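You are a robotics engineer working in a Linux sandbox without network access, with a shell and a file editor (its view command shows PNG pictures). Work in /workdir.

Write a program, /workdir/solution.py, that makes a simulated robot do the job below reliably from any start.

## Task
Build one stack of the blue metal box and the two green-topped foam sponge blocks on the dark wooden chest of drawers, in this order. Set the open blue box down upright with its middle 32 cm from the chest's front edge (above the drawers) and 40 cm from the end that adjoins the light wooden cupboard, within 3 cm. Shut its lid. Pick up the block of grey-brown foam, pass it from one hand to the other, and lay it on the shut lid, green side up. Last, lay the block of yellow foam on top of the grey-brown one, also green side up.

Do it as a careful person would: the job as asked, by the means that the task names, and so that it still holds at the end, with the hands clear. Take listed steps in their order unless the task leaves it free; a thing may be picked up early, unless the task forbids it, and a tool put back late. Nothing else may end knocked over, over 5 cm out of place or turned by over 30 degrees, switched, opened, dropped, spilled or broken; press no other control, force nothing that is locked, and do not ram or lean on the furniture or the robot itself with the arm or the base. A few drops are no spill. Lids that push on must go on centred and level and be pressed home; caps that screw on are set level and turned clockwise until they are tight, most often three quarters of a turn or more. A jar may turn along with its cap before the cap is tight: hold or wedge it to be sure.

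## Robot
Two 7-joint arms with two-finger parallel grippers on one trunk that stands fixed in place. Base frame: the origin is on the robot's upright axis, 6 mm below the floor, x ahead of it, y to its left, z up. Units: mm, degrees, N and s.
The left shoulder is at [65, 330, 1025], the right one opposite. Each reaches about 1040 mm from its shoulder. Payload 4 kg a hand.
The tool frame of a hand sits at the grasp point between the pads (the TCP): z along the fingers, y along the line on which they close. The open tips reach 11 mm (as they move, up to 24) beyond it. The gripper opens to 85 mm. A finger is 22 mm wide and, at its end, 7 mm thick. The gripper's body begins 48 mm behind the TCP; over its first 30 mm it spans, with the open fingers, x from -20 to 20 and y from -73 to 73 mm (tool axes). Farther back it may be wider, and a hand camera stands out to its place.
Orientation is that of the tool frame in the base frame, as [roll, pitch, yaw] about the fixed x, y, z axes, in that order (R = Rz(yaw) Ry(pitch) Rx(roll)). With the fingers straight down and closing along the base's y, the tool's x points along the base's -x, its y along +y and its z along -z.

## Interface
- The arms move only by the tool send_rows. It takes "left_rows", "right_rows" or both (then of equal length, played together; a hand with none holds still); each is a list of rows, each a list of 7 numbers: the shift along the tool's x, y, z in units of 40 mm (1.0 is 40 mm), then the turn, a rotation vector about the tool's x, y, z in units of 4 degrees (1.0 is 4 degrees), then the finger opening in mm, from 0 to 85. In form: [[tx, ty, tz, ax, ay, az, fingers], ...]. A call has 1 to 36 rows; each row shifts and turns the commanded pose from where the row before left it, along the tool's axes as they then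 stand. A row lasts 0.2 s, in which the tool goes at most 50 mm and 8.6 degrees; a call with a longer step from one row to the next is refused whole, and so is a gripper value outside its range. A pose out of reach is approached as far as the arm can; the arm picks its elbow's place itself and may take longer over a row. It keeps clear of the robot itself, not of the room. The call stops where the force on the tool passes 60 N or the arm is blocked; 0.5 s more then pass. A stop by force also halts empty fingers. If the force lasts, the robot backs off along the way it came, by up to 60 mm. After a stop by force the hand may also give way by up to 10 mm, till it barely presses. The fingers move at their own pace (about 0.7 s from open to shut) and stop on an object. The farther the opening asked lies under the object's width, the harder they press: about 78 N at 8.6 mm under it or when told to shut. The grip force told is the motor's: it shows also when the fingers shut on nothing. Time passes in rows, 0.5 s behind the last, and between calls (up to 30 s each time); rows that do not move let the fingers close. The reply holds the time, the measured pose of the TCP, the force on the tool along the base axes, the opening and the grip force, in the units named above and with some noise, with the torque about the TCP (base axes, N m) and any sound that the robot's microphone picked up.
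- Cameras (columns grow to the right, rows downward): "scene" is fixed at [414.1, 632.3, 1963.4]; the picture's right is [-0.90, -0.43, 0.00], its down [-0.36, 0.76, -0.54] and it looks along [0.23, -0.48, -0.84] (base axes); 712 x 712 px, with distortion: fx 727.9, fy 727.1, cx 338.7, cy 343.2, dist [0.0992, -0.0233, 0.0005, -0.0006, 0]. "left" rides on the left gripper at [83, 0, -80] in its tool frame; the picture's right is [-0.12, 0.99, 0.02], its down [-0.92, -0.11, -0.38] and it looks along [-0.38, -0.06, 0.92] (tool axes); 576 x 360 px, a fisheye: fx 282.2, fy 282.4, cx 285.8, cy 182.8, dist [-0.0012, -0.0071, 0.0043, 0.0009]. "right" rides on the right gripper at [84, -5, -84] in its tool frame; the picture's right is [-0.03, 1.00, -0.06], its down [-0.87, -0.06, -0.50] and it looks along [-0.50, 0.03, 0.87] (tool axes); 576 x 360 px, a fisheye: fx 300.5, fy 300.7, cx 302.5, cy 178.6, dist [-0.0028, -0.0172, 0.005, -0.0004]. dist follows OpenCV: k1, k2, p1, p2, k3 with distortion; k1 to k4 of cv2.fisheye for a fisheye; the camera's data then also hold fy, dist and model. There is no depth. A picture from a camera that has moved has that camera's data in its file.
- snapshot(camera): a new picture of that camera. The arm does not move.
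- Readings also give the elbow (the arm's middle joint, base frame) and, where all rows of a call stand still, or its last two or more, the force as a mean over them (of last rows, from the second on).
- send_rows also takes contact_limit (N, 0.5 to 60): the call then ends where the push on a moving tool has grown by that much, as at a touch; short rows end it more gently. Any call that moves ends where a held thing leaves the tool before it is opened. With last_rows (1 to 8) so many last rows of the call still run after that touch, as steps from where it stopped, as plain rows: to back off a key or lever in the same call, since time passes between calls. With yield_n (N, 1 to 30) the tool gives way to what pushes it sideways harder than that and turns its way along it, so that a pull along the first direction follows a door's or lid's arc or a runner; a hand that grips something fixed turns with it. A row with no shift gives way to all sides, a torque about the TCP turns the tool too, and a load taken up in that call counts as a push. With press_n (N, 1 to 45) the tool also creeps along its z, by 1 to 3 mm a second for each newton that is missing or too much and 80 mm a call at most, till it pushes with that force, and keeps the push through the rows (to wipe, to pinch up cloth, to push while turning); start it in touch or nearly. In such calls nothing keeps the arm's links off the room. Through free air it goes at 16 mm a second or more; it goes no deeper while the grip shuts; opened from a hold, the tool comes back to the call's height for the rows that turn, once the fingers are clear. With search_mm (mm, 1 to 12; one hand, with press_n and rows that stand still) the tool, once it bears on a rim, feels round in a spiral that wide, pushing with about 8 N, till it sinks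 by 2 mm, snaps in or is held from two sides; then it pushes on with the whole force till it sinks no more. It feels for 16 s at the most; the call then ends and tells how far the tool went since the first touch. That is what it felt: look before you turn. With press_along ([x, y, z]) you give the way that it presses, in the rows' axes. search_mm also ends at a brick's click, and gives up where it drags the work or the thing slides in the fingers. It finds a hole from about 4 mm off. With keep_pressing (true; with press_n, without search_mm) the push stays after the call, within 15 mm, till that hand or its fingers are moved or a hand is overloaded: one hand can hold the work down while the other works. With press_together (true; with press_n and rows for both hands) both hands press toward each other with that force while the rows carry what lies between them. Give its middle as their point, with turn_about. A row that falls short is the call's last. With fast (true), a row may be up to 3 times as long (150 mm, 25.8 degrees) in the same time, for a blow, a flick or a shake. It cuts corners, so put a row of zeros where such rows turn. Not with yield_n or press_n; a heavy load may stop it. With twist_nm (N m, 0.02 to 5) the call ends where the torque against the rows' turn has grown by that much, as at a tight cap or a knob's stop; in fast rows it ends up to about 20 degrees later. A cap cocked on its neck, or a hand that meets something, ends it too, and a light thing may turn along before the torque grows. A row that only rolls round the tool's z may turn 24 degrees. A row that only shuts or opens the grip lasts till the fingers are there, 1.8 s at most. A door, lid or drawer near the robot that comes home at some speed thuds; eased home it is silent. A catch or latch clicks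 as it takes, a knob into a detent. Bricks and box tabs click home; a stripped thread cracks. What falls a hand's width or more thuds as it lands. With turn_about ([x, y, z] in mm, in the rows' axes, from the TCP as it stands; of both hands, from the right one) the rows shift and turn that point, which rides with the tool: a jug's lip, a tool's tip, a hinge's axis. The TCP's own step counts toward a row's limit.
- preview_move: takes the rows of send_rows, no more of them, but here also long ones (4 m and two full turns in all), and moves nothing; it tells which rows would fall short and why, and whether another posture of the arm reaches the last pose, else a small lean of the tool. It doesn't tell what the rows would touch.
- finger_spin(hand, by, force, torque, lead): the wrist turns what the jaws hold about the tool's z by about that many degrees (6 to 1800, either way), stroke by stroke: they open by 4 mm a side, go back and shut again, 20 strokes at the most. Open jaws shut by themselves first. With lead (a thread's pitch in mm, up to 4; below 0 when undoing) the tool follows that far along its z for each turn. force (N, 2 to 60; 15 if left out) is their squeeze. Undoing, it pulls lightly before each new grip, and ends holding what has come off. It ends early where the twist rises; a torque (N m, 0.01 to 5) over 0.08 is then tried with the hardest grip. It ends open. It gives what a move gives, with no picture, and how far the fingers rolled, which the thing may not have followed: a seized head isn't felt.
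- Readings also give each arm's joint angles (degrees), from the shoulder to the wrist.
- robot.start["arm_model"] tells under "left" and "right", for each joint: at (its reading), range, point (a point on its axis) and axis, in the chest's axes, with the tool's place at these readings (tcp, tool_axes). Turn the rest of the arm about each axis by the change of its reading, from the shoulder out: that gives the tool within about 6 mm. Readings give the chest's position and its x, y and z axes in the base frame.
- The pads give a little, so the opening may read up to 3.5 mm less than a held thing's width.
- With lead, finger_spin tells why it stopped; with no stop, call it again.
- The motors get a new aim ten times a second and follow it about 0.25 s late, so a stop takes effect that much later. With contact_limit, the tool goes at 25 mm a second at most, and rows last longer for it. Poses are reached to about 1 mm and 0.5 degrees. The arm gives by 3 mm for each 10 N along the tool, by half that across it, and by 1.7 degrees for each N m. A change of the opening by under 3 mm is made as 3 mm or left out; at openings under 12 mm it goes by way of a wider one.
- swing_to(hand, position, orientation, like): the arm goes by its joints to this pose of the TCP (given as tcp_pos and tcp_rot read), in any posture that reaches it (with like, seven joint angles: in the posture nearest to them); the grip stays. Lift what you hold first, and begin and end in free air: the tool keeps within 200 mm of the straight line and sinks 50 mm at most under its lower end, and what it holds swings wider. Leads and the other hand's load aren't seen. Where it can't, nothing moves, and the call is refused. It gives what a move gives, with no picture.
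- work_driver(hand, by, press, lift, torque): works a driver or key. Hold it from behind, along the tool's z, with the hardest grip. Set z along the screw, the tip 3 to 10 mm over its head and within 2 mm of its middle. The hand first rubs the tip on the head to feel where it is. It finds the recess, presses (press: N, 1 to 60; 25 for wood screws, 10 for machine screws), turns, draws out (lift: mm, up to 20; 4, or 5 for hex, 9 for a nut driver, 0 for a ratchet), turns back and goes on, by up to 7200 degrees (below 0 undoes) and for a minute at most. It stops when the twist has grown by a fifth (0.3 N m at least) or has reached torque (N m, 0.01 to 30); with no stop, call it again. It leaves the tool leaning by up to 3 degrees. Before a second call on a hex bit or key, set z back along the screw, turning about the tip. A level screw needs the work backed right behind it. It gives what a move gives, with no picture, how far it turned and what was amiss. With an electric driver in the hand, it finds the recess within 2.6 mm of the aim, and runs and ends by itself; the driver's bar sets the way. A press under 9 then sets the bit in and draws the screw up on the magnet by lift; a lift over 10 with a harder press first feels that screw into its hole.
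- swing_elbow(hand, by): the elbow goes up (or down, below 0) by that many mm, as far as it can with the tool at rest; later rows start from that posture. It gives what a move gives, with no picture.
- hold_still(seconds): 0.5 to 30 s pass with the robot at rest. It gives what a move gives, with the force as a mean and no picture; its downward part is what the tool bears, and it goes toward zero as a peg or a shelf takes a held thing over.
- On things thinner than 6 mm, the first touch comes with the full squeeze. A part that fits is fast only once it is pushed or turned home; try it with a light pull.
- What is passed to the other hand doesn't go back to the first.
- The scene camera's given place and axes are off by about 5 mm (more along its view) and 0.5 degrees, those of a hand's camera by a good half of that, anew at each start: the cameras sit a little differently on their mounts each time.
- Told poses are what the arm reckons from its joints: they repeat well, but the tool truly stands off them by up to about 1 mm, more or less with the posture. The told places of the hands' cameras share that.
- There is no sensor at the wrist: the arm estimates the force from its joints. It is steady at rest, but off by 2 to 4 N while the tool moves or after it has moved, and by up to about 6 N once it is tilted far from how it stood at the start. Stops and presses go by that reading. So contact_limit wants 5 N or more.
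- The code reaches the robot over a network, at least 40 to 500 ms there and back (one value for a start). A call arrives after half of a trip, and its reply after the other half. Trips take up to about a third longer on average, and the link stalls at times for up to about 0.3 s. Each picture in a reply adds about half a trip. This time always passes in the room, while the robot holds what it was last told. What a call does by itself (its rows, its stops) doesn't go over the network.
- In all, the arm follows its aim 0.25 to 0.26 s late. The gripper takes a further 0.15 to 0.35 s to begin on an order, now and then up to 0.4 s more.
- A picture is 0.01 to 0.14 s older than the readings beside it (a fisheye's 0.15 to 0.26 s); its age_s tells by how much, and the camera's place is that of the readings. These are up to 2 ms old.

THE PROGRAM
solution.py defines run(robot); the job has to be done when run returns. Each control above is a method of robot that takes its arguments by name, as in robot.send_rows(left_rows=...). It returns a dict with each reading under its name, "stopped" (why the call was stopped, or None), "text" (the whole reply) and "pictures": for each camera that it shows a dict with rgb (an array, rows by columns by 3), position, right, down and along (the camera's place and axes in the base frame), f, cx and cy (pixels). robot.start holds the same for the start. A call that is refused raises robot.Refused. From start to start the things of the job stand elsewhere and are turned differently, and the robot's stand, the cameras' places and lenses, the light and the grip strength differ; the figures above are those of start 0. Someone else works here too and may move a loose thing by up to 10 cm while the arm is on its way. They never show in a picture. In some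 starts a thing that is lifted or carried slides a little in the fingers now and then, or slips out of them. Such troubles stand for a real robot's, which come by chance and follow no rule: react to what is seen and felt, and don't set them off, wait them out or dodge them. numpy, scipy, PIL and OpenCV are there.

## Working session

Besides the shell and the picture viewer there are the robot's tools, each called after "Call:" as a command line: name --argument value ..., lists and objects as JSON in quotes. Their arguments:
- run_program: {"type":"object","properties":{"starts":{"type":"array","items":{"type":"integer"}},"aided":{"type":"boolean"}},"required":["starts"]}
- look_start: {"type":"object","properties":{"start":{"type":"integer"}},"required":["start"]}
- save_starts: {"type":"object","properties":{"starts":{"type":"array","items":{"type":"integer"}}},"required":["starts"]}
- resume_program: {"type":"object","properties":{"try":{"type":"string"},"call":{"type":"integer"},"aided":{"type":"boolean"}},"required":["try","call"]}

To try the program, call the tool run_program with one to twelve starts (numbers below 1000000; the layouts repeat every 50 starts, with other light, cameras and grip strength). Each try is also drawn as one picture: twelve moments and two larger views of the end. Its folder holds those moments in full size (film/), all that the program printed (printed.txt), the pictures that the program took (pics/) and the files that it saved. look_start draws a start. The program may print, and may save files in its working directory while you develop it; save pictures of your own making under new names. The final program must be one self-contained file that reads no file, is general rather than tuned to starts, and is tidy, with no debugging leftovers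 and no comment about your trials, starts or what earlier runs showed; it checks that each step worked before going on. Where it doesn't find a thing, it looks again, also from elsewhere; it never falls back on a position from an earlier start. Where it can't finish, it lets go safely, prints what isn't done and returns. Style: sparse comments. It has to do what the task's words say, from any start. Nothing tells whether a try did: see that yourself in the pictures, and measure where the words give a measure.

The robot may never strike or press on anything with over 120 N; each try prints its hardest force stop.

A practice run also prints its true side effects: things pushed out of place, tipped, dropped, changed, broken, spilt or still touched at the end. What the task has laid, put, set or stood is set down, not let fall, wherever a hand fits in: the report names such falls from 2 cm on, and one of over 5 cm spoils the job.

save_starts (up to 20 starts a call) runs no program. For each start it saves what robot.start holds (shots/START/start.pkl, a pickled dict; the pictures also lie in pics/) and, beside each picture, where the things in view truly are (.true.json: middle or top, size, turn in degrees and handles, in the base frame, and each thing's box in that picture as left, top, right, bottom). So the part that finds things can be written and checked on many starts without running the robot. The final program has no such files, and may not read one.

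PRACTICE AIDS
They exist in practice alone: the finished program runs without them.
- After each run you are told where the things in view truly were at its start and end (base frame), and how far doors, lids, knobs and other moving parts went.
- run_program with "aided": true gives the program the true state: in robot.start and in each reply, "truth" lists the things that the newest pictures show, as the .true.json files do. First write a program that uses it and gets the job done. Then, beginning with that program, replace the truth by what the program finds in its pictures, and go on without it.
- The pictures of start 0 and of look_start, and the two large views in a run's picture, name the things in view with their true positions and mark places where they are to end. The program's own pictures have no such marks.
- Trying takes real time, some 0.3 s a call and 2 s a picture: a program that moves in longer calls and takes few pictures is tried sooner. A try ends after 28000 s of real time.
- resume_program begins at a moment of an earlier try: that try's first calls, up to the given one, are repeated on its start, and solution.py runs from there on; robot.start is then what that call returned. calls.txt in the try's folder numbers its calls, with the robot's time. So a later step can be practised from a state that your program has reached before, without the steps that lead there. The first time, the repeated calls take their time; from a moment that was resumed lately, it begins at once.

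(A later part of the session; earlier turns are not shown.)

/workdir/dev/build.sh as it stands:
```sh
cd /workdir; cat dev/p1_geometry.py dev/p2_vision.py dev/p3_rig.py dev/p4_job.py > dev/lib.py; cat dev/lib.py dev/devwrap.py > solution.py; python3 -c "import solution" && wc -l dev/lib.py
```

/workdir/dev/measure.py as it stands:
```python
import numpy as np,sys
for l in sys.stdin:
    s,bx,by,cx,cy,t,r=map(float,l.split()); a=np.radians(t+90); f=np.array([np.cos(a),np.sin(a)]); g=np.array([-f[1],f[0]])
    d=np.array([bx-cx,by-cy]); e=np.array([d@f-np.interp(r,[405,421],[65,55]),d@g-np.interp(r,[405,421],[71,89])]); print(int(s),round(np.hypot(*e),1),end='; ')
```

View /workdir/runs/029_start338742/film.png

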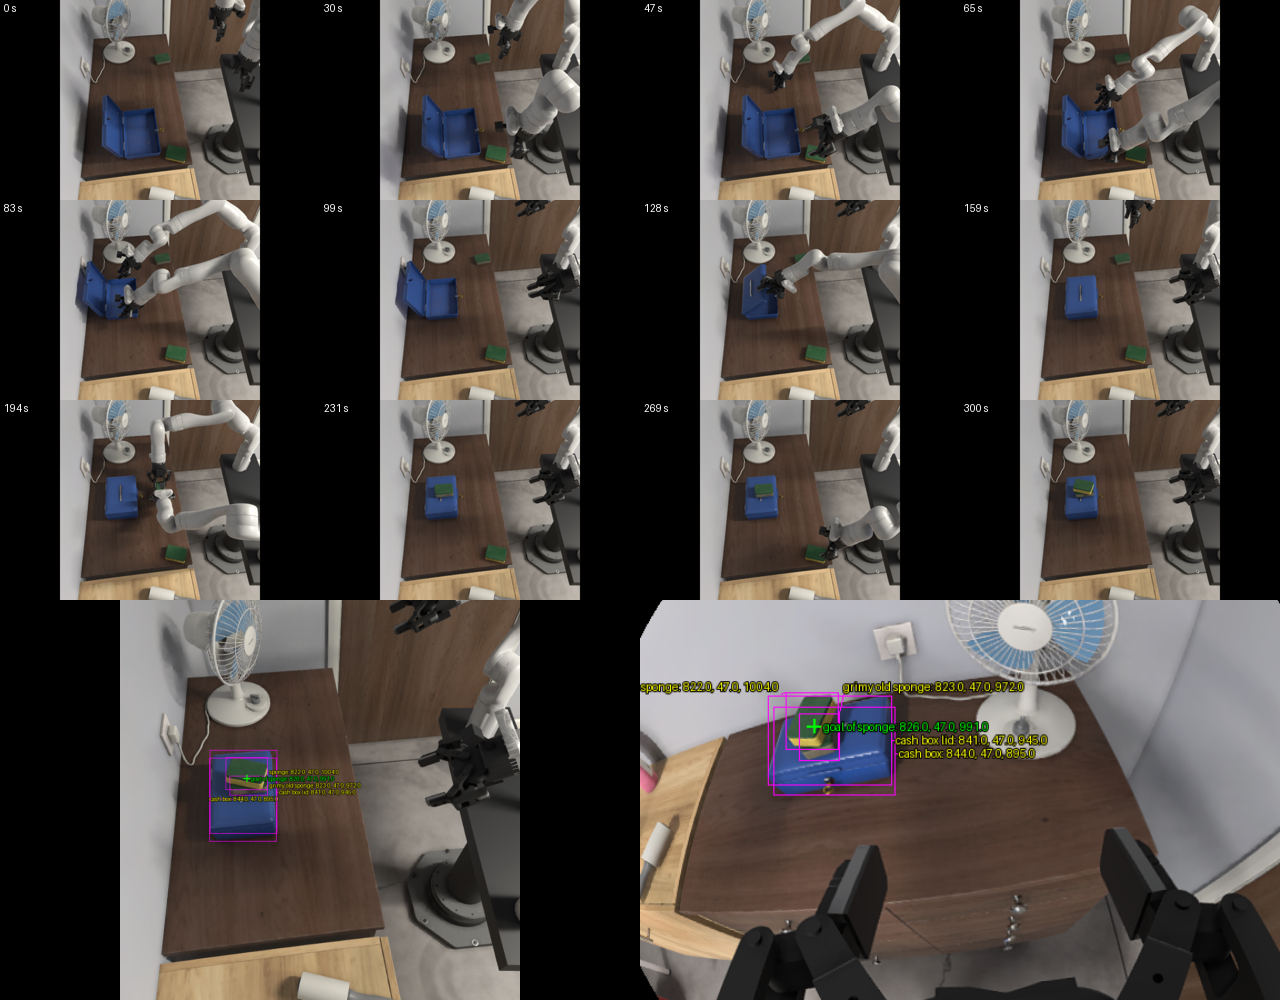

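Call:
run_program --starts '[593721,105545,653649,208181,607827,682235,601467,887670,617364,402719]'

```text
start 593721: the program ran to its end; ended at 265 s after 121 calls; force stops 0; side effects: none; picture: runs/030_start593721/film.png
truly, at the start (base frame, mm): cash box middle [867.0, 75.0, 869.0], turned -88.0 degrees; packing chest top top [813.0, -236.0, 842.0], turned -94.0 degrees; cash box lid middle [995.0, 78.0, 975.0], turned to 105.0 degrees (shut 0.0, open 105.0); grimy old sponge middle [601.0, -269.0, 858.0]; sponge middle [631.0, 130.0, 858.0]
truly, at the end (base frame, mm): cash box middle [885.0, -169.0, 869.0], turned -94.0 degrees; packing chest top top [813.0, -236.0, 842.0], turned -94.0 degrees; cash box lid middle [882.0, -169.0, 919.0], turned to -0.0 degrees (shut 0.0, open 105.0); grimy old sponge middle [873.0, -171.0, 947.0]; sponge middle [873.0, -169.0, 979.0]
truly, parts that move: cash box lid turns from 0 (shut) to 105 (open) degrees: 105 at the start, -0 to 105 on the way, -0 at the end; cash box lock turns from 0 (shut) to 90 (open) degrees: 0 at the start, 0 to 0 on the way, -0 at the end; desk fan vanes turns from 0 (shut) to 180 (open) degrees: 0 at the start, 0 to 0 on the way, 0 at the end; desk fan speed dial turns from 0 (shut) to 120 (open) degrees: 0 at the start, 0 to 0 on the way, 0 at the end; top left packing chest drawer slides from 0 (shut) to 407 (open) mm: 0 at the start, 0 to 0 on the way, 0 at the end; top right packing chest drawer slides from 0 (shut) to 407 (open) mm: 0 at the start, 0 to 0 on the way, 0 at the end; second right packing chest drawer slides from 0 (shut) to 407 (open) mm: 0 at the start, 0 to 0 on the way, 0 at the end; second left packing chest drawer slides from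 0 (shut) to 407 (open) mm: 0 at the start, 0 to 0 on the way, 0 at the end
Done: the stack stands at its place.

start 105545: the program ran to its end; ended at 257 s after 120 calls; force stops 0; side effects: none; picture: runs/030_start105545/film.png
truly, at the start (base frame, mm): cash box middle [749.0, 120.0, 883.0], turned -98.0 degrees; packing chest top top [772.0, -189.0, 856.0], turned -92.0 degrees; cash box lid middle [876.0, 102.0, 989.0], turned to 105.0 degrees (shut 0.0, open 105.0); grimy old sponge middle [621.0, -462.0, 873.0]; sponge middle [580.0, 5.0, 873.0]; small brass cash box key middle [650.0, 135.0, 889.0], turned -8.0 degrees
truly, at the end (base frame, mm): cash box middle [839.0, -107.0, 883.0], turned -92.0 degrees; packing chest top top [772.0, -189.0, 856.0], turned -92.0 degrees; cash box lid middle [837.0, -107.0, 933.0], turned to -0.0 degrees (shut 0.0, open 105.0); grimy old sponge middle [825.0, -107.0, 961.0]; sponge middle [830.0, -108.0, 994.0]; desk fan vanes middle [801.0, -491.0, 1136.0], turned to 0.0 degrees (shut 0.0, open 180.0)
truly, parts that move: cash box lid turns from 0 (shut) to 105 (open) degrees: 105 at the start, -0 to 105 on the way, -0 at the end; cash box lock turns from 0 (shut) to 90 (open) degrees: -0 at the start, -0 to -0 on the way, -0 at the end; desk fan vanes turns from 0 (shut) to 180 (open) degrees: 0 at the start, 0 to 0 on the way, 0 at the end; desk fan speed dial turns from 0 (shut) to 120 (open) degrees: 0 at the start, 0 to 0 on the way, 0 at the end; top left packing chest drawer slides from 0 (shut) to 413 (open) mm: 0 at the start, 0 to 0 on the way, 0 at the end; top right packing chest drawer slides from 0 (shut) to 413 (open) mm: 0 at the start, 0 to 0 on the way, 0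 at the end; second right packing chest drawer slides from 0 (shut) to 413 (open) mm: 0 at the start, 0 to 0 on the way, 0 at the end; second left packing chest drawer slides from 0 (shut) to 413 (open) mm: 0 at the start, 0 to 0 on the way, 0 at the end
Done: the stack stands at its place.

start 653649: the program ran to its end; ended at 262 s after 120 calls; force stops 0; side effects: none; picture: runs/030_start653649/film.png
truly, at the start (base frame, mm): cash box middle [783.0, 215.0, 878.0], turned -89.0 degrees; packing chest top top [805.0, -95.0, 851.0], turned -83.0 degrees; cash box lid middle [911.0, 217.0, 984.0], turned to 105.0 degrees (shut 0.0, open 105.0); grimy old sponge middle [650.0, -330.0, 868.0]; sponge middle [624.0, 326.0, 868.0]
truly, at the end (base frame, mm): cash box middle [862.0, -10.0, 878.0], turned -83.0 degrees; packing chest top top [805.0, -95.0, 851.0], turned -83.0 degrees; cash box lid middle [859.0, -10.0, 928.0], turned to -0.0 degrees (shut 0.0, open 105.0); grimy old sponge middle [845.0, -13.0, 956.0]; sponge middle [848.0, -13.0, 989.0]
truly, parts that move: cash box lid turns from 0 (shut) to 105 (open) degrees: 105 at the start, -0 to 105 on the way, -0 at the end; cash box lock turns from 0 (shut) to 90 (open) degrees: -0 at the start, -0 to -0 on the way, -0 at the end; desk fan vanes turns from 0 (shut) to 180 (open) degrees: 0 at the start, 0 to 0 on the way, 0 at the end; desk fan speed dial turns from 0 (shut) to 120 (open) degrees: 0 at the start, 0 to 0 on the way, 0 at the end; top left packing chest drawer slides from 0 (shut) to 413 (open) mm: 0 at the start, 0 to 0 on the way, 0 at the end; top right packing chest drawer slides from 0 (shut) to 413 (open) mm: 0 at the start, 0 to 0 on the way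, 0 at the end; second right packing chest drawer slides from 0 (shut) to 413 (open) mm: 0 at the start, 0 to 0 on the way, 0 at the end; second left packing chest drawer slides from 0 (shut) to 413 (open) mm: 0 at the start, 0 to 0 on the way, 0 at the end
Done: the stack stands at its place.

start 208181: the program ran to its end; ended at 252 s after 120 calls; force stops 0; side effects: none; picture: runs/030_start208181/film.png
truly, at the start (base frame, mm): cash box middle [717.0, 346.0, 902.0], turned -85.0 degrees; packing chest top top [743.0, 38.0, 874.0], turned -88.0 degrees; cash box lid middle [849.0, 357.0, 1012.0], turned to 105.0 degrees (shut 0.0, open 105.0); grimy old sponge middle [616.0, -283.0, 891.0]; sponge middle [512.0, 285.0, 891.0]
truly, at the end (base frame, mm): cash box middle [795.0, 130.0, 902.0], turned -87.0 degrees; packing chest top top [743.0, 38.0, 874.0], turned -88.0 degrees; cash box lid middle [792.0, 130.0, 953.0], turned to -0.0 degrees (shut 0.0, open 105.0); grimy old sponge middle [780.0, 130.0, 982.0]; sponge middle [774.0, 134.0, 1014.0]; desk fan vanes middle [798.0, -268.0, 1151.0], turned to 0.0 degrees (shut 0.0, open 180.0)
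truly, parts that move: cash box lid turns from 0 (shut) to 105 (open) degrees: 105 at the start, -0 to 105 on the way, -0 at the end; desk fan vanes turns from 0 (shut) to 180 (open) degrees: 0 at the start, 0 to 0 on the way, 0 at the end; cash box lock turns from 0 (shut) to 90 (open) degrees: 0 at the start, 0 to 0 on the way, -0 at the end; desk fan speed dial turns from 0 (shut) to 120 (open) degrees: 0 at the start, 0 to 0 on the way, 0 at the end; top left packing chest drawer slides from 0 (shut) to 421 (open) mm: 0 at the start, 0 to 0 on the way, 0 at the end; top right packing chest drawer slides from 0 (shut) to 421 (open) mm: 0 at the start, 0 to 0 on the way, 0 at the end; second left packing chest drawer slides from 0 (shut) to 421 (open) mm: 0 at the start, 0 to 0 on the way, 0 at the end; second right packing chest drawer slides from 0 (shut) to 421 (open) mm: 0 at the start, 0 to 0 on the way, 0 at the end
Done: the stack stands at its place.

start 607827: the program ran to its end; ended at 318 s after 143 calls; force stops 0; side effects: none; picture: runs/030_start607827/film.png
truly, at the start (base frame, mm): cash box middle [803.0, 69.0, 888.0], turned -96.0 degrees; packing chest top top [789.0, -250.0, 861.0], turned -95.0 degrees; cash box lid middle [932.0, 55.0, 996.0], turned to 105.0 degrees (shut 0.0, open 105.0); grimy old sponge middle [646.0, -132.0, 878.0]; sponge middle [588.0, 59.0, 878.0]
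truly, at the end (base frame, mm): cash box middle [860.0, -173.0, 888.0], turned -95.0 degrees; packing chest top top [789.0, -250.0, 861.0], turned -95.0 degrees; cash box lid middle [858.0, -173.0, 937.0], turned to -0.0 degrees (shut 0.0, open 105.0); grimy old sponge middle [842.0, -176.0, 965.0]; sponge middle [832.0, -179.0, 996.0]
truly, parts that move: cash box lid turns from 0 (shut) to 105 (open) degrees: 105 at the start, -0 to 105 on the way, -0 at the end; cash box lock turns from 0 (shut) to 90 (open) degrees: -0 at the start, -0 to -0 on the way, -0 at the end; desk fan vanes turns from 0 (shut) to 180 (open) degrees: 0 at the start, 0 to 0 on the way, 0 at the end; desk fan speed dial turns from 0 (shut) to 120 (open) degrees: 0 at the start, 0 to 0 on the way, 0 at the end; top left packing chest drawer slides from 0 (shut) to 413 (open) mm: 0 at the start, 0 to 0 on the way, 0 at the end; top right packing chest drawer slides from 0 (shut) to 413 (open) mm: 0 at the start, 0 to 0 on the way, 0 at the end; second left packing chest drawer slides from 0 (shut) to 413 (open) mm: -0 at the start, -0 to -0 on the way, -0 at the end
Done: the stack stands at its place.

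start 682235: the program ran to its end; ended at 296 s after 135 calls; force stops 0; side effects: none; picture: runs/030_start682235/film.png
truly, at the start (base frame, mm): cash box middle [771.0, 179.0, 882.0], turned -90.0 degrees; packing chest top top [805.0, -158.0, 855.0], turned -90.0 degrees; cash box lid middle [903.0, 179.0, 991.0], turned to 105.0 degrees (shut 0.0, open 105.0); grimy old sponge middle [647.0, -372.0, 872.0]; sponge middle [603.0, 118.0, 872.0]
truly, at the end (base frame, mm): cash box middle [871.0, -78.0, 882.0], turned -91.0 degrees; packing chest top top [805.0, -158.0, 855.0], turned -90.0 degrees; cash box lid middle [868.0, -78.0, 932.0], turned to -0.0 degrees (shut 0.0, open 105.0); grimy old sponge middle [848.0, -77.0, 960.0]; sponge middle [847.0, -78.0, 992.0]; desk fan vanes middle [847.0, -461.0, 1127.0], turned to 0.0 degrees (shut 0.0, open 180.0)
truly, parts that move: cash box lid turns from 0 (shut) to 105 (open) degrees: 105 at the start, -0 to 105 on the way, -0 at the end; cash box lock turns from 0 (shut) to 90 (open) degrees: -0 at the start, -0 to -0 on the way, -0 at the end; desk fan vanes turns from 0 (shut) to 180 (open) degrees: 0 at the start, 0 to 0 on the way, 0 at the end; desk fan speed dial turns from 0 (shut) to 120 (open) degrees: 0 at the start, 0 to 0 on the way, 0 at the end; top left packing chest drawer slides from 0 (shut) to 413 (open) mm: 0 at the start, 0 to 0 on the way, 0 at the end; second left packing chest drawer slides from 0 (shut) to 413 (open) mm: 0 at the start, 0 to 0 on the way, 0 at the end; top right packing chest drawer slides from 0 (shut) to 413 (open) mm: 0 at the start, 0 to 0 on the way, 0 at the end; second right packing chest drawer slides from 0 (shut) to 413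 (open) mm: 0 at the start, 0 to 0 on the way, 0 at the end
Done: the stack stands at its place.

start 601467: the program ran to its end; ended at 262 s after 120 calls; force stops 0; side effects: none; picture: runs/030_start601467/film.png
truly, at the start (base frame, mm): cash box middle [756.0, 97.0, 879.0], turned -83.0 degrees; packing chest top top [758.0, -226.0, 853.0], turned -92.0 degrees; cash box lid middle [881.0, 113.0, 985.0], turned to 105.0 degrees (shut 0.0, open 105.0); grimy old sponge middle [631.0, -281.0, 869.0]; sponge middle [597.0, -59.0, 869.0]
truly, at the end (base frame, mm): cash box middle [825.0, -153.0, 880.0], turned -92.0 degrees; packing chest top top [758.0, -226.0, 853.0], turned -92.0 degrees; cash box lid middle [823.0, -153.0, 928.0], turned to -0.0 degrees (shut 0.0, open 105.0); grimy old sponge middle [803.0, -149.0, 955.0]; sponge middle [809.0, -141.0, 988.0]
truly, parts that move: cash box lid turns from 0 (shut) to 105 (open) degrees: 105 at the start, -0 to 105 on the way, -0 at the end; cash box lock turns from 0 (shut) to 90 (open) degrees: 0 at the start, 0 to 0 on the way, -0 at the end; desk fan vanes turns from 0 (shut) to 180 (open) degrees: 0 at the start, 0 to 0 on the way, 0 at the end; desk fan speed dial turns from 0 (shut) to 120 (open) degrees: 0 at the start, 0 to 0 on the way, 0 at the end; top left packing chest drawer slides from 0 (shut) to 406 (open) mm: 0 at the start, 0 to 0 on the way, 0 at the end; top right packing chest drawer slides from 0 (shut) to 406 (open) mm: 0 at the start, 0 to 0 on the way, 0 at the end; second left packing chest drawer slides from 0 (shut) to 406 (open) mm: 0 at the start, 0 to 0 on the way, 0 at the end; second right packing chest drawer slides from 0 (shut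) to 406 (open) mm: 0 at the start, 0 to 0 on the way, 0 at the end
Done: the stack stands at its place.

start 887670: the program ran to its end; ended at 305 s after 120 calls; force stops 0; side effects: none; picture: runs/030_start887670/film.png
truly, at the start (base frame, mm): cash box middle [766.0, 166.0, 874.0], turned -89.0 degrees; packing chest top top [775.0, -171.0, 849.0], turned -89.0 degrees; cash box lid middle [892.0, 169.0, 980.0], turned to 105.0 degrees (shut 0.0, open 105.0); grimy old sponge middle [638.0, -416.0, 865.0]; sponge middle [546.0, 22.0, 865.0]
truly, at the end (base frame, mm): cash box middle [841.0, -96.0, 874.0], turned -89.0 degrees; packing chest top top [775.0, -171.0, 849.0], turned -89.0 degrees; cash box lid middle [839.0, -96.0, 923.0], turned to -0.0 degrees (shut 0.0, open 105.0); grimy old sponge middle [815.0, -94.0, 949.0]; sponge middle [818.0, -96.0, 982.0]
truly, parts that move: cash box lid turns from 0 (shut) to 105 (open) degrees: 105 at the start, -0 to 105 on the way, -0 at the end; cash box lock turns from 0 (shut) to 90 (open) degrees: -0 at the start, -0 to -0 on the way, -0 at the end; desk fan vanes turns from 0 (shut) to 180 (open) degrees: 0 at the start, 0 to 0 on the way, 0 at the end; desk fan speed dial turns from 0 (shut) to 120 (open) degrees: 0 at the start, 0 to 0 on the way, 0 at the end; top left packing chest drawer slides from 0 (shut) to 405 (open) mm: 0 at the start, 0 to 0 on the way, 0 at the end; top right packing chest drawer slides from 0 (shut) to 405 (open) mm: 0 at the start, 0 to 0 on the way, 0 at the end; second left packing chest drawer slides from 0 (shut) to 405 (open) mm: 0 at the start, 0 to 0 on the way, 0 at the end; second right packing chest drawer slides from 0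 (shut) to 405 (open) mm: 0 at the start, 0 to 0 on the way, 0 at the end
Done: the stack stands at its place.

start 617364: the program ran to its end; ended at 260 s after 120 calls; force stops 0; side effects: none; picture: runs/030_start617364/film.png
truly, at the start (base frame, mm): cash box middle [772.0, 273.0, 877.0], turned -74.0 degrees; packing chest top top [742.0, -28.0, 850.0], turned -93.0 degrees; cash box lid middle [898.0, 310.0, 986.0], turned to 105.0 degrees (shut 0.0, open 105.0); grimy old sponge middle [522.0, -304.0, 867.0]; sponge middle [606.0, 207.0, 867.0]
truly, at the end (base frame, mm): cash box middle [808.0, 52.0, 877.0], turned -93.0 degrees; packing chest top top [742.0, -28.0, 850.0], turned -93.0 degrees; cash box lid middle [805.0, 52.0, 927.0], turned to -0.0 degrees (shut 0.0, open 105.0); grimy old sponge middle [794.0, 56.0, 956.0]; sponge middle [790.0, 54.0, 988.0]; desk fan vanes middle [768.0, -331.0, 1127.0], turned to 0.0 degrees (shut 0.0, open 180.0)
truly, parts that move: cash box lid turns from 0 (shut) to 105 (open) degrees: 105 at the start, -0 to 105 on the way, -0 at the end; desk fan vanes turns from 0 (shut) to 180 (open) degrees: 0 at the start, 0 to 0 on the way, 0 at the end; desk fan speed dial turns from 0 (shut) to 120 (open) degrees: 0 at the start, 0 to 0 on the way, 0 at the end; cash box lock turns from 0 (shut) to 90 (open) degrees: -0 at the start, -0 to -0 on the way, -0 at the end; top left packing chest drawer slides from 0 (shut) to 413 (open) mm: 0 at the start, 0 to 0 on the way, 0 at the end; top right packing chest drawer slides from 0 (shut) to 413 (open) mm: 0 at the start, 0 to 0 on the way, 0 at the end; second left packing chest drawer slides from 0 (shut) to 413 (open) mm: 0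 at the start, 0 to 0 on the way, 0 at the end; second right packing chest drawer slides from 0 (shut) to 413 (open) mm: 0 at the start, 0 to 0 on the way, 0 at the end
Done: the stack stands at its place.

start 402719: the program ran to its end; ended at 271 s after 120 calls; force stops 0; side effects: none; picture: runs/030_start402719/film.png
truly, at the start (base frame, mm): cash box middle [712.0, 257.0, 879.0], turned -97.0 degrees; packing chest top top [764.0, -58.0, 853.0], turned -84.0 degrees; cash box lid middle [838.0, 242.0, 984.0], turned to 105.0 degrees (shut 0.0, open 105.0); grimy old sponge middle [631.0, -322.0, 869.0]; sponge middle [510.0, 289.0, 869.0]; small brass cash box key middle [613.0, 270.0, 885.0], turned -7.0 degrees
truly, at the end (base frame, mm): cash box middle [830.0, 21.0, 879.0], turned -84.0 degrees; packing chest top top [764.0, -58.0, 853.0], turned -84.0 degrees; cash box lid middle [827.0, 21.0, 927.0], turned to -0.0 degrees (shut 0.0, open 105.0); grimy old sponge middle [816.0, 29.0, 955.0]; sponge middle [811.0, 35.0, 986.0]
truly, parts that move: cash box lid turns from 0 (shut) to 105 (open) degrees: 105 at the start, -0 to 105 on the way, -0 at the end; cash box lock turns from 0 (shut) to 90 (open) degrees: -0 at the start, -0 to -0 on the way, -0 at the end; desk fan vanes turns from 0 (shut) to 180 (open) degrees: 0 at the start, 0 to 0 on the way, 0 at the end; desk fan speed dial turns from 0 (shut) to 120 (open) degrees: 0 at the start, 0 to 0 on the way, 0 at the end; top left packing chest drawer slides from 0 (shut) to 405 (open) mm: 0 at the start, 0 to 0 on the way, 0 at the end; top right packing chest drawer slides from 0 (shut) to 405 (open) mm: 0 at the start, 0 to 0 on the way, 0 at the end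; second left packing chest drawer slides from 0 (shut) to 405 (open) mm: 0 at the start, 0 to 0 on the way, 0 at the end; second right packing chest drawer slides from 0 (shut) to 405 (open) mm: 0 at the start, 0 to 0 on the way, 0 at the end
Done: the stack stands at its place.
```

Call:
run_program --starts '[888404,874202,388575,193362,519743,137455,685958,762363,129632,999586]'

```text
start 888404: the program ran to its end; ended at 296 s after 140 calls; force stops 0; side effects: none; picture: runs/031_start888404/film.png
truly, at the start (base frame, mm): cash box middle [775.0, 66.0, 887.0], turned -90.0 degrees; packing chest top top [746.0, -215.0, 861.0], turned -95.0 degrees; cash box lid middle [905.0, 67.0, 994.0], turned to 105.0 degrees (shut 0.0, open 105.0); grimy old sponge middle [527.0, -177.0, 877.0]; sponge middle [599.0, 199.0, 877.0]
truly, at the end (base frame, mm): cash box middle [819.0, -137.0, 887.0], turned -95.0 degrees; packing chest top top [746.0, -215.0, 861.0], turned -95.0 degrees; cash box lid middle [816.0, -137.0, 936.0], turned to -0.0 degrees (shut 0.0, open 105.0); grimy old sponge middle [798.0, -141.0, 963.0]; sponge middle [797.0, -145.0, 996.0]; desk fan vanes middle [760.0, -517.0, 1143.0], turned to 0.0 degrees (shut 0.0, open 180.0)
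truly, parts that move: cash box lid turns from 0 (shut) to 105 (open) degrees: 105 at the start, -0 to 105 on the way, -0 at the end; desk fan vanes turns from 0 (shut) to 180 (open) degrees: 0 at the start, 0 to 0 on the way, 0 at the end; cash box lock turns from 0 (shut) to 90 (open) degrees: -0 at the start, -0 to -0 on the way, -0 at the end; desk fan speed dial turns from 0 (shut) to 120 (open) degrees: 0 at the start, 0 to 0 on the way, 0 at the end; top left packing chest drawer slides from 0 (shut) to 413 (open) mm: -0 at the start, -0 to -0 on the way, -0 at the end; top right packing chest drawer slides from 0 (shut) to 413 (open) mm: 0 at the start, 0 to 0 on the way, 0 at the end; second left packing chest drawer slides from 0 (shut) to 413 (open) mm: 0 at the start, 0 to 0 on the way, 0 at the end; second right packing chest drawer slides from 0 (shut) to 413 (open) mm: 0 at the start, 0 to 0 on the way, 0 at the end
Done: the stack stands at its place.

start 874202: the program ran to its end; ended at 242 s after 120 calls; force stops 0; side effects: none; picture: runs/031_start874202/film.png
truly, at the start (base frame, mm): cash box middle [814.0, 117.0, 878.0], turned -83.0 degrees; packing chest top top [764.0, -210.0, 852.0], turned -96.0 degrees; cash box lid middle [944.0, 134.0, 987.0], turned to 105.0 degrees (shut 0.0, open 105.0); grimy old sponge middle [521.0, -355.0, 868.0]; sponge middle [613.0, 57.0, 868.0]
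truly, at the end (base frame, mm): cash box middle [837.0, -135.0, 878.0], turned -95.0 degrees; packing chest top top [764.0, -210.0, 852.0], turned -96.0 degrees; cash box lid middle [834.0, -135.0, 927.0], turned to -0.0 degrees (shut 0.0, open 105.0); grimy old sponge middle [816.0, -132.0, 955.0]; sponge middle [809.0, -134.0, 986.0]; desk fan vanes middle [777.0, -515.0, 1126.0], turned to 0.0 degrees (shut 0.0, open 180.0)
truly, parts that move: cash box lid turns from 0 (shut) to 105 (open) degrees: 105 at the start, -0 to 105 on the way, -0 at the end; cash box lock turns from 0 (shut) to 90 (open) degrees: -0 at the start, -0 to -0 on the way, -0 at the end; desk fan vanes turns from 0 (shut) to 180 (open) degrees: 0 at the start, 0 to 0 on the way, 0 at the end; desk fan speed dial turns from 0 (shut) to 120 (open) degrees: 0 at the start, 0 to 0 on the way, 0 at the end; top left packing chest drawer slides from 0 (shut) to 413 (open) mm: 0 at the start, 0 to 0 on the way, 0 at the end; top right packing chest drawer slides from 0 (shut) to 413 (open) mm: 0 at the start, 0 to 0 on the way, 0 at the end; second right packing chest drawer slides from 0 (shut) to 413 (open) mm: 0 at the start, 0 to 0 on the way, 0 at the end; second left packing chest drawer slides from 0 (shut) to 413 (open) mm: 0 at the start, 0 to 0 on the way, 0 at the end
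Done: the stack stands at its place.

start 388575: the program ran to its end; ended at 247 s after 120 calls; force stops 0; side effects: none; picture: runs/031_start388575/film.png
truly, at the start (base frame, mm): cash box middle [734.0, 130.0, 885.0], turned -107.0 degrees; packing chest top top [750.0, -191.0, 858.0], turned -92.0 degrees; cash box lid middle [856.0, 92.0, 991.0], turned to 105.0 degrees (shut 0.0, open 105.0); grimy old sponge middle [579.0, -389.0, 874.0]; sponge middle [562.0, 142.0, 874.0]; small brass cash box key middle [637.0, 160.0, 891.0], turned -17.0 degrees
truly, at the end (base frame, mm): cash box middle [815.0, -108.0, 885.0], turned -92.0 degrees; packing chest top top [750.0, -191.0, 858.0], turned -92.0 degrees; cash box lid middle [813.0, -108.0, 935.0], turned to -0.0 degrees (shut 0.0, open 105.0); grimy old sponge middle [794.0, -110.0, 962.0]; sponge middle [785.0, -112.0, 993.0]
truly, parts that move: cash box lid turns from 0 (shut) to 105 (open) degrees: 105 at the start, -0 to 105 on the way, -0 at the end; desk fan vanes turns from 0 (shut) to 180 (open) degrees: 0 at the start, 0 to 0 on the way, 0 at the end; cash box lock turns from 0 (shut) to 90 (open) degrees: -0 at the start, -0 to -0 on the way, -0 at the end; desk fan speed dial turns from 0 (shut) to 120 (open) degrees: 0 at the start, 0 to 0 on the way, 0 at the end; top left packing chest drawer slides from 0 (shut) to 413 (open) mm: 0 at the start, 0 to 0 on the way, 0 at the end; top right packing chest drawer slides from 0 (shut) to 413 (open) mm: 0 at the start, 0 to 0 on the way, 0 at the end; second left packing chest drawer slides from 0 (shut) to 413 (open) mm: 0 at the start, 0 to 0 on the way, 0 at the end; second right packing chest drawer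 slides from 0 (shut) to 413 (open) mm: 0 at the start, 0 to 0 on the way, 0 at the end
Done: the stack stands at its place.

start 193362: the program ran to its end; ended at 297 s after 128 calls; force stops 0; side effects: none; picture: runs/031_start193362/film.png
truly, at the start (base frame, mm): cash box middle [760.0, 85.0, 877.0], turned -106.0 degrees; packing chest top top [783.0, -223.0, 850.0], turned -94.0 degrees; cash box lid middle [883.0, 49.0, 983.0], turned to 105.0 degrees (shut 0.0, open 105.0); grimy old sponge middle [661.0, -91.0, 866.0]; sponge middle [564.0, 14.0, 866.0]; small brass cash box key middle [664.0, 114.0, 883.0], turned -16.0 degrees
truly, at the end (base frame, mm): cash box middle [842.0, -145.0, 877.0], turned -95.0 degrees; packing chest top top [783.0, -223.0, 850.0], turned -94.0 degrees; cash box lid middle [840.0, -145.0, 927.0], turned to -0.0 degrees (shut 0.0, open 105.0); grimy old sponge middle [822.0, -147.0, 955.0]; sponge middle [814.0, -152.0, 986.0]
truly, parts that move: cash box lid turns from 0 (shut) to 105 (open) degrees: 105 at the start, -0 to 105 on the way, -0 at the end; cash box lock turns from 0 (shut) to 90 (open) degrees: -0 at the start, -0 to -0 on the way, -0 at the end; desk fan vanes turns from 0 (shut) to 180 (open) degrees: 0 at the start, 0 to 0 on the way, 0 at the end; desk fan speed dial turns from 0 (shut) to 120 (open) degrees: 0 at the start, 0 to 0 on the way, 0 at the end; top left packing chest drawer slides from 0 (shut) to 413 (open) mm: 0 at the start, 0 to 0 on the way, 0 at the end; top right packing chest drawer slides from 0 (shut) to 413 (open) mm: 0 at the start, 0 to 0 on the way, 0 at the end; second left packing chest drawer slides from 0 (shut) to 413 (open) mm: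 0 at the start, 0 to 0 on the way, 0 at the end
Setback: the box slipped
Done: the stack stands at its place.

start 519743: the program ran to its end; ended at 266 s after 120 calls; force stops 0; side effects: none; picture: runs/031_start519743/film.png
truly, at the start (base frame, mm): cash box middle [803.0, 99.0, 887.0], turned -100.0 degrees; packing chest top top [813.0, -205.0, 861.0], turned -93.0 degrees; cash box lid middle [930.0, 76.0, 995.0], turned to 105.0 degrees (shut 0.0, open 105.0); grimy old sponge middle [613.0, -288.0, 877.0]; sponge middle [654.0, 70.0, 877.0]
truly, at the end (base frame, mm): cash box middle [874.0, -125.0, 887.0], turned -93.0 degrees; packing chest top top [813.0, -205.0, 861.0], turned -93.0 degrees; cash box lid middle [872.0, -125.0, 936.0], turned to -0.0 degrees (shut 0.0, open 105.0); grimy old sponge middle [855.0, -125.0, 964.0]; sponge middle [846.0, -122.0, 995.0]
truly, parts that move: cash box lid turns from 0 (shut) to 105 (open) degrees: 105 at the start, -0 to 105 on the way, -0 at the end; cash box lock turns from 0 (shut) to 90 (open) degrees: -0 at the start, -0 to -0 on the way, -0 at the end; desk fan vanes turns from 0 (shut) to 180 (open) degrees: 0 at the start, 0 to 0 on the way, 0 at the end; desk fan speed dial turns from 0 (shut) to 120 (open) degrees: 0 at the start, 0 to 0 on the way, 0 at the end; top left packing chest drawer slides from 0 (shut) to 413 (open) mm: 0 at the start, 0 to 0 on the way, 0 at the end; top right packing chest drawer slides from 0 (shut) to 413 (open) mm: 0 at the start, 0 to 0 on the way, 0 at the end; second right packing chest drawer slides from 0 (shut) to 413 (open) mm: 0 at the start, 0 to 0 on the way, 0 at the end; second left packing chest drawer slides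 from 0 (shut) to 413 (open) mm: 0 at the start, 0 to 0 on the way, 0 at the end
Done: the stack stands at its place.

start 137455: the program ran to its end; ended at 244 s after 120 calls; force stops 0; side effects: none; picture: runs/031_start137455/film.png
truly, at the start (base frame, mm): cash box middle [839.0, 88.0, 879.0], turned -98.0 degrees; packing chest top top [801.0, -202.0, 853.0], turned -95.0 degrees; cash box lid middle [968.0, 70.0, 987.0], turned to 105.0 degrees (shut 0.0, open 105.0); grimy old sponge middle [585.0, -320.0, 869.0]; sponge middle [672.0, 3.0, 869.0]
truly, at the end (base frame, mm): cash box middle [872.0, -121.0, 879.0], turned -95.0 degrees; packing chest top top [801.0, -202.0, 853.0], turned -95.0 degrees; cash box lid middle [869.0, -121.0, 929.0], turned to -0.0 degrees (shut 0.0, open 105.0); grimy old sponge middle [849.0, -114.0, 957.0]; sponge middle [843.0, -110.0, 988.0]
truly, parts that move: cash box lid turns from 0 (shut) to 105 (open) degrees: 105 at the start, -0 to 105 on the way, -0 at the end; cash box lock turns from 0 (shut) to 90 (open) degrees: -0 at the start, -0 to -0 on the way, -0 at the end; desk fan vanes turns from 0 (shut) to 180 (open) degrees: 0 at the start, 0 to 0 on the way, 0 at the end; desk fan speed dial turns from 0 (shut) to 120 (open) degrees: 0 at the start, 0 to 0 on the way, 0 at the end; top left packing chest drawer slides from 0 (shut) to 413 (open) mm: 0 at the start, 0 to 0 on the way, 0 at the end; top right packing chest drawer slides from 0 (shut) to 413 (open) mm: 0 at the start, 0 to 0 on the way, 0 at the end; second left packing chest drawer slides from 0 (shut) to 413 (open) mm: 0 at the start, 0 to 0 on the way, 0 at the end; second right packing chest drawer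 slides from 0 (shut) to 413 (open) mm: 0 at the start, 0 to 0 on the way, 0 at the end
Done: the stack stands at its place.

start 685958: the program ran to its end; ended at 275 s after 120 calls; force stops 0; side effects: none; picture: runs/031_start685958/film.png
truly, at the start (base frame, mm): cash box middle [782.0, 49.0, 878.0], turned -90.0 degrees; packing chest top top [777.0, -255.0, 852.0], turned -96.0 degrees; cash box lid middle [913.0, 49.0, 986.0], turned to 105.0 degrees (shut 0.0, open 105.0); grimy old sponge middle [580.0, -524.0, 868.0]; sponge middle [616.0, 124.0, 868.0]
truly, at the end (base frame, mm): cash box middle [847.0, -178.0, 878.0], turned -97.0 degrees; packing chest top top [777.0, -255.0, 852.0], turned -96.0 degrees; cash box lid middle [844.0, -177.0, 927.0], turned to -0.0 degrees (shut 0.0, open 105.0); grimy old sponge middle [836.0, -178.0, 956.0]; sponge middle [818.0, -176.0, 985.0]
truly, parts that move: cash box lid turns from 0 (shut) to 105 (open) degrees: 105 at the start, -0 to 105 on the way, -0 at the end; cash box lock turns from 0 (shut) to 90 (open) degrees: 0 at the start, 0 to 0 on the way, -0 at the end; desk fan vanes turns from 0 (shut) to 180 (open) degrees: 0 at the start, 0 to 0 on the way, 0 at the end; desk fan speed dial turns from 0 (shut) to 120 (open) degrees: 0 at the start, 0 to 0 on the way, 0 at the end; top left packing chest drawer slides from 0 (shut) to 413 (open) mm: 0 at the start, 0 to 0 on the way, 0 at the end; top right packing chest drawer slides from 0 (shut) to 413 (open) mm: 0 at the start, 0 to 0 on the way, 0 at the end; second left packing chest drawer slides from 0 (shut) to 413 (open) mm: 0 at the start, 0 to 0 on the way, 0 at the end; second right packing chest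 drawer slides from 0 (shut) to 413 (open) mm: 0 at the start, 0 to 0 on the way, 0 at the end
Done: the stack stands at its place.

start 762363: the program ran to its end; ended at 247 s after 120 calls; force stops 0; side effects: none; picture: runs/031_start762363/film.png
truly, at the start (base frame, mm): cash box middle [840.0, 50.0, 910.0], turned -107.0 degrees; packing chest top top [779.0, -247.0, 884.0], turned -95.0 degrees; cash box lid middle [965.0, 12.0, 1019.0], turned to 105.0 degrees (shut 0.0, open 105.0); grimy old sponge middle [555.0, -423.0, 900.0]; sponge middle [588.0, 172.0, 900.0]
truly, at the end (base frame, mm): cash box middle [846.0, -164.0, 910.0], turned -96.0 degrees; packing chest top top [779.0, -247.0, 884.0], turned -95.0 degrees; cash box lid middle [844.0, -164.0, 961.0], turned to -0.0 degrees (shut 0.0, open 105.0); grimy old sponge middle [826.0, -160.0, 989.0]; sponge middle [815.0, -152.0, 1020.0]; desk fan vanes middle [790.0, -554.0, 1174.0], turned to 0.0 degrees (shut 0.0, open 180.0)
truly, parts that move: cash box lid turns from 0 (shut) to 105 (open) degrees: 105 at the start, -0 to 105 on the way, -0 at the end; desk fan vanes turns from 0 (shut) to 180 (open) degrees: 0 at the start, 0 to 0 on the way, 0 at the end; cash box lock turns from 0 (shut) to 90 (open) degrees: -0 at the start, -0 to -0 on the way, -0 at the end; desk fan speed dial turns from 0 (shut) to 120 (open) degrees: 0 at the start, 0 to 0 on the way, 0 at the end; top left packing chest drawer slides from 0 (shut) to 420 (open) mm: 0 at the start, 0 to 0 on the way, 0 at the end; top right packing chest drawer slides from 0 (shut) to 420 (open) mm: 0 at the start, 0 to 0 on the way, 0 at the end; second right packing chest drawer slides from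 0 (shut) to 420 (open) mm: 0 at the start, 0 to 0 on the way, 0 at the end; second left packing chest drawer slides from 0 (shut) to 420 (open) mm: 0 at the start, 0 to 0 on the way, 0 at the end
Done: the stack stands at its place.

start 129632: the program ran to its end; ended at 237 s after 120 calls; force stops 0; side effects: none; picture: runs/031_start129632/film.png
truly, at the start (base frame, mm): cash box middle [806.0, 210.0, 909.0], turned -78.0 degrees; packing chest top top [834.0, -100.0, 882.0], turned -83.0 degrees; cash box lid middle [935.0, 237.0, 1019.0], turned to 105.0 degrees (shut 0.0, open 105.0); grimy old sponge middle [655.0, -402.0, 898.0]; sponge middle [605.0, 106.0, 898.0]
truly, at the end (base frame, mm): cash box middle [882.0, -10.0, 910.0], turned -83.0 degrees; packing chest top top [834.0, -100.0, 882.0], turned -83.0 degrees; cash box lid middle [880.0, -10.0, 961.0], turned to -0.0 degrees (shut 0.0, open 105.0); grimy old sponge middle [861.0, -8.0, 990.0]; sponge middle [855.0, -7.0, 1022.0]
truly, parts that move: cash box lid turns from 0 (shut) to 105 (open) degrees: 105 at the start, -0 to 105 on the way, -0 at the end; cash box lock turns from 0 (shut) to 90 (open) degrees: -0 at the start, -0 to -0 on the way, -0 at the end; desk fan vanes turns from 0 (shut) to 180 (open) degrees: 0 at the start, 0 to 0 on the way, 0 at the end; desk fan speed dial turns from 0 (shut) to 120 (open) degrees: 0 at the start, 0 to 0 on the way, 0 at the end; top left packing chest drawer slides from 0 (shut) to 421 (open) mm: 0 at the start, 0 to 0 on the way, 0 at the end; top right packing chest drawer slides from 0 (shut) to 421 (open) mm: 0 at the start, 0 to 0 on the way, 0 at the end; second left packing chest drawer slides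 from 0 (shut) to 421 (open) mm: 0 at the start, 0 to 0 on the way, 0 at the end; second right packing chest drawer slides from 0 (shut) to 421 (open) mm: 0 at the start, 0 to 0 on the way, 0 at the end
Done: the stack stands at its place.

start 999586: the program ran to its end; ended at 255 s after 120 calls; force stops 0; side effects: none; picture: runs/031_start999586/film.png
truly, at the start (base frame, mm): cash box middle [784.0, 139.0, 892.0], turned -84.0 degrees; packing chest top top [773.0, -158.0, 866.0], turned -92.0 degrees; cash box lid middle [914.0, 152.0, 1001.0], turned to 105.0 degrees (shut 0.0, open 105.0); grimy old sponge middle [580.0, -417.0, 882.0]; sponge middle [600.0, 67.0, 882.0]
truly, at the end (base frame, mm): cash box middle [839.0, -75.0, 892.0], turned -94.0 degrees; packing chest top top [773.0, -158.0, 866.0], turned -92.0 degrees; cash box lid middle [837.0, -75.0, 942.0], turned to -0.0 degrees (shut 0.0, open 105.0); grimy old sponge middle [827.0, -75.0, 970.0]; sponge middle [825.0, -67.0, 1003.0]
truly, parts that move: cash box lid turns from 0 (shut) to 105 (open) degrees: 105 at the start, -0 to 105 on the way, -0 at the end; cash box lock turns from 0 (shut) to 90 (open) degrees: -0 at the start, -0 to -0 on the way, -0 at the end; desk fan vanes turns from 0 (shut) to 180 (open) degrees: 0 at the start, 0 to 0 on the way, 0 at the end; desk fan speed dial turns from 0 (shut) to 120 (open) degrees: 0 at the start, 0 to 0 on the way, 0 at the end; top left packing chest drawer slides from 0 (shut) to 413 (open) mm: 0 at the start, 0 to 0 on the way, 0 at the end; top right packing chest drawer slides from 0 (shut) to 413 (open) mm: 0 at the start, 0 to 0 on the way, 0 at the end; second left packing chest drawer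 slides from 0 (shut) to 413 (open) mm: 0 at the start, 0 to 0 on the way, 0 at the end; second right packing chest drawer slides from 0 (shut) to 413 (open) mm: 0 at the start, 0 to 0 on the way, 0 at the end
Done: the stack stands at its place.
```

```bash
cd /workdir && sed -n 21,56p runs/031_start193362/calls.txt | cut -c1-260; for s in 030_start682235 030_start607827 031_start888404 029_start532246; do echo $s; awk '{printf "%s", substr($4,1,2)=="sn"?"P":substr($4,1,2)=="sw"?"w":substr($4,1,2)=="pr"?"?":substr($4,1,2)=="ho"?" ":(NF>5?"!":".")}' runs/$s/calls.txt; echo; done; python3 dev/measure.py <<'E'
593721 885 -169 813 -236 -94 407
105545 839 -107 772 -189 -92 413
653649 862 -10 805 -95 -83 413
208181 795 130 743 38 -88 421
607827 860 -173 789 -250 -95 413
682235 871 -78 805 -158 -90 413
601467 825 -153 758 -226 -92 406
887670 841 -96 775 -171 -89 405
617364 808 52 742 -28 -93 413
402719 830 21 764 -58 -84 405
888404 819 -137 746 -215 -95 413
874202 837 -135 764 -210 -96 413
388575 815 -108 750 -191 -92 413
193362 842 -145 783 -223 -94 413
519743 874 -125 813 -205 -93 413
137455 872 -121 801 -202 -95 413
685958 847 -178 777 -255 -96 413
762363 846 -164 779 -247 -95 420
129632 882 -10 834 -100 -83 421
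999586 839 -75 773 -158 -92 413
E
```

```text
21 58.5 s swing_to
22 61.3 s swing_to
23 61.7 s preview_move
24 64.0 s send_rows
25 65.5 s hold_still
26 65.8 s snapshot
27 66.4 s snapshot
28 68.5 s send_rows
29 71.2 s send_rows
30 73.3 s send_rows
31 75.8 s send_rows
32 81.0 s send_rows
33 82.8 s send_rows
34 85.3 s send_rows
35 87.3 s send_rows
36 90.8 s send_rows
37 94.5 s swing_to
38 97.4 s swing_to
39 99.4 s send_rows
40 100.8 s hold_still
41 101.2 s snapshot
42 101.7 s snapshot
43 103.2 s hold_still
44 103.6 s snapshot
45 106.5 s send_rows
46 107.9 s hold_still
47 108.2 s snapshot
48 108.8 s snapshot
49 112.7 s send_rows
50 116.2 s swing_to
51 122.1 s swing_to
52 122.5 s preview_move
53 124.9 s send_rows
54 126.3 s hold_still
55 126.6 s snapshot
56 127.2 s snapshot
030_start682235
ww. PP. PP. PP..... P. PP. PP......ww?. PP.........ww. PP.w?. PP...........w. PPw?. P.....w?. PP......w. P....w. PPw?. P.... P....w. PP
030_start607827
ww. PP. PP. PP......ww?. PP.........ww. PP.ww?. PP.........ww. PP.w?. PP...........w. PPw?. P.....w?. PP......w. P....w. PPw?. P.... P....w. PP
031_start888404
ww. PP. PP. PP......ww?. PP.........ww. PP.w?. PP...........w. PPw?. P.....w?. PP......w. P....w. PPw?. P.... P....w. PPw?. P.... P....w. PP
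029_start532246
ww. PP. PP. PP......ww?. PP.........ww. PP.w?. PP...........w. PPw?. P.....w?. PP......w. P....w. PPw?. P.... P....w. PPw?. P.... P....w. PP
593721 3.7; 105545 5.9; 653649 7.4; 208181 1.1; 607827 5.0; 682235 6.0; 601467 3.2; 887670 3.7; 617364 3.8; 402719 8.9; 888404 7.2; 874202 5.3; 388575 5.6; 193362 6.9; 519743 4.5; 137455 7.8; 685958 4.2; 762363 3.9; 129632 6.6; 999586 6.1; 
```

View /workdir/runs/031_start193362/film.png

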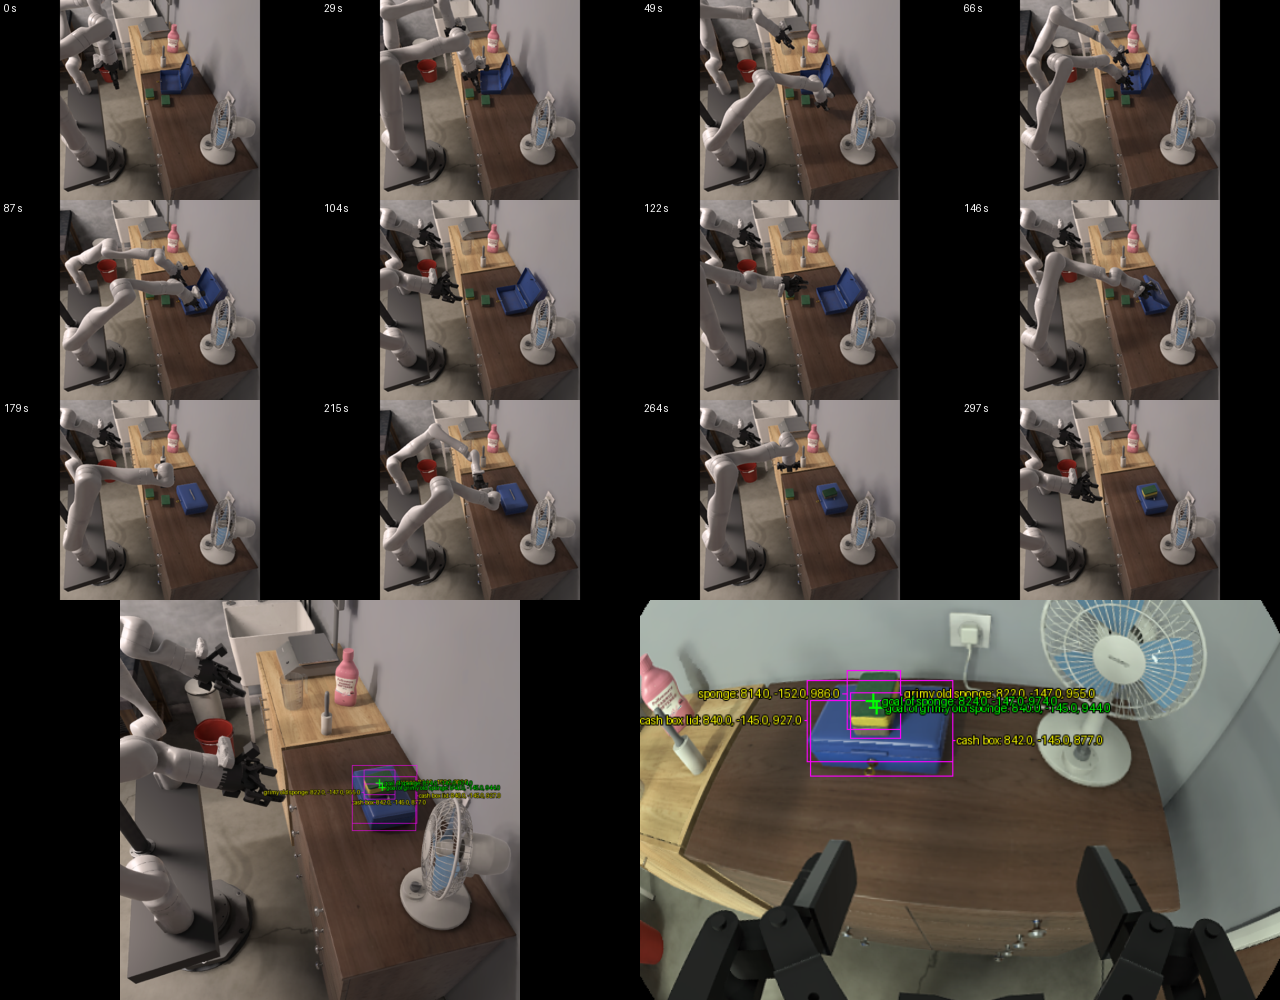

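```bash
cd /workdir && sh dev/build.sh && cmp dev/lib.py dev/good_029.py
```

```text
1341 dev/lib.py
```

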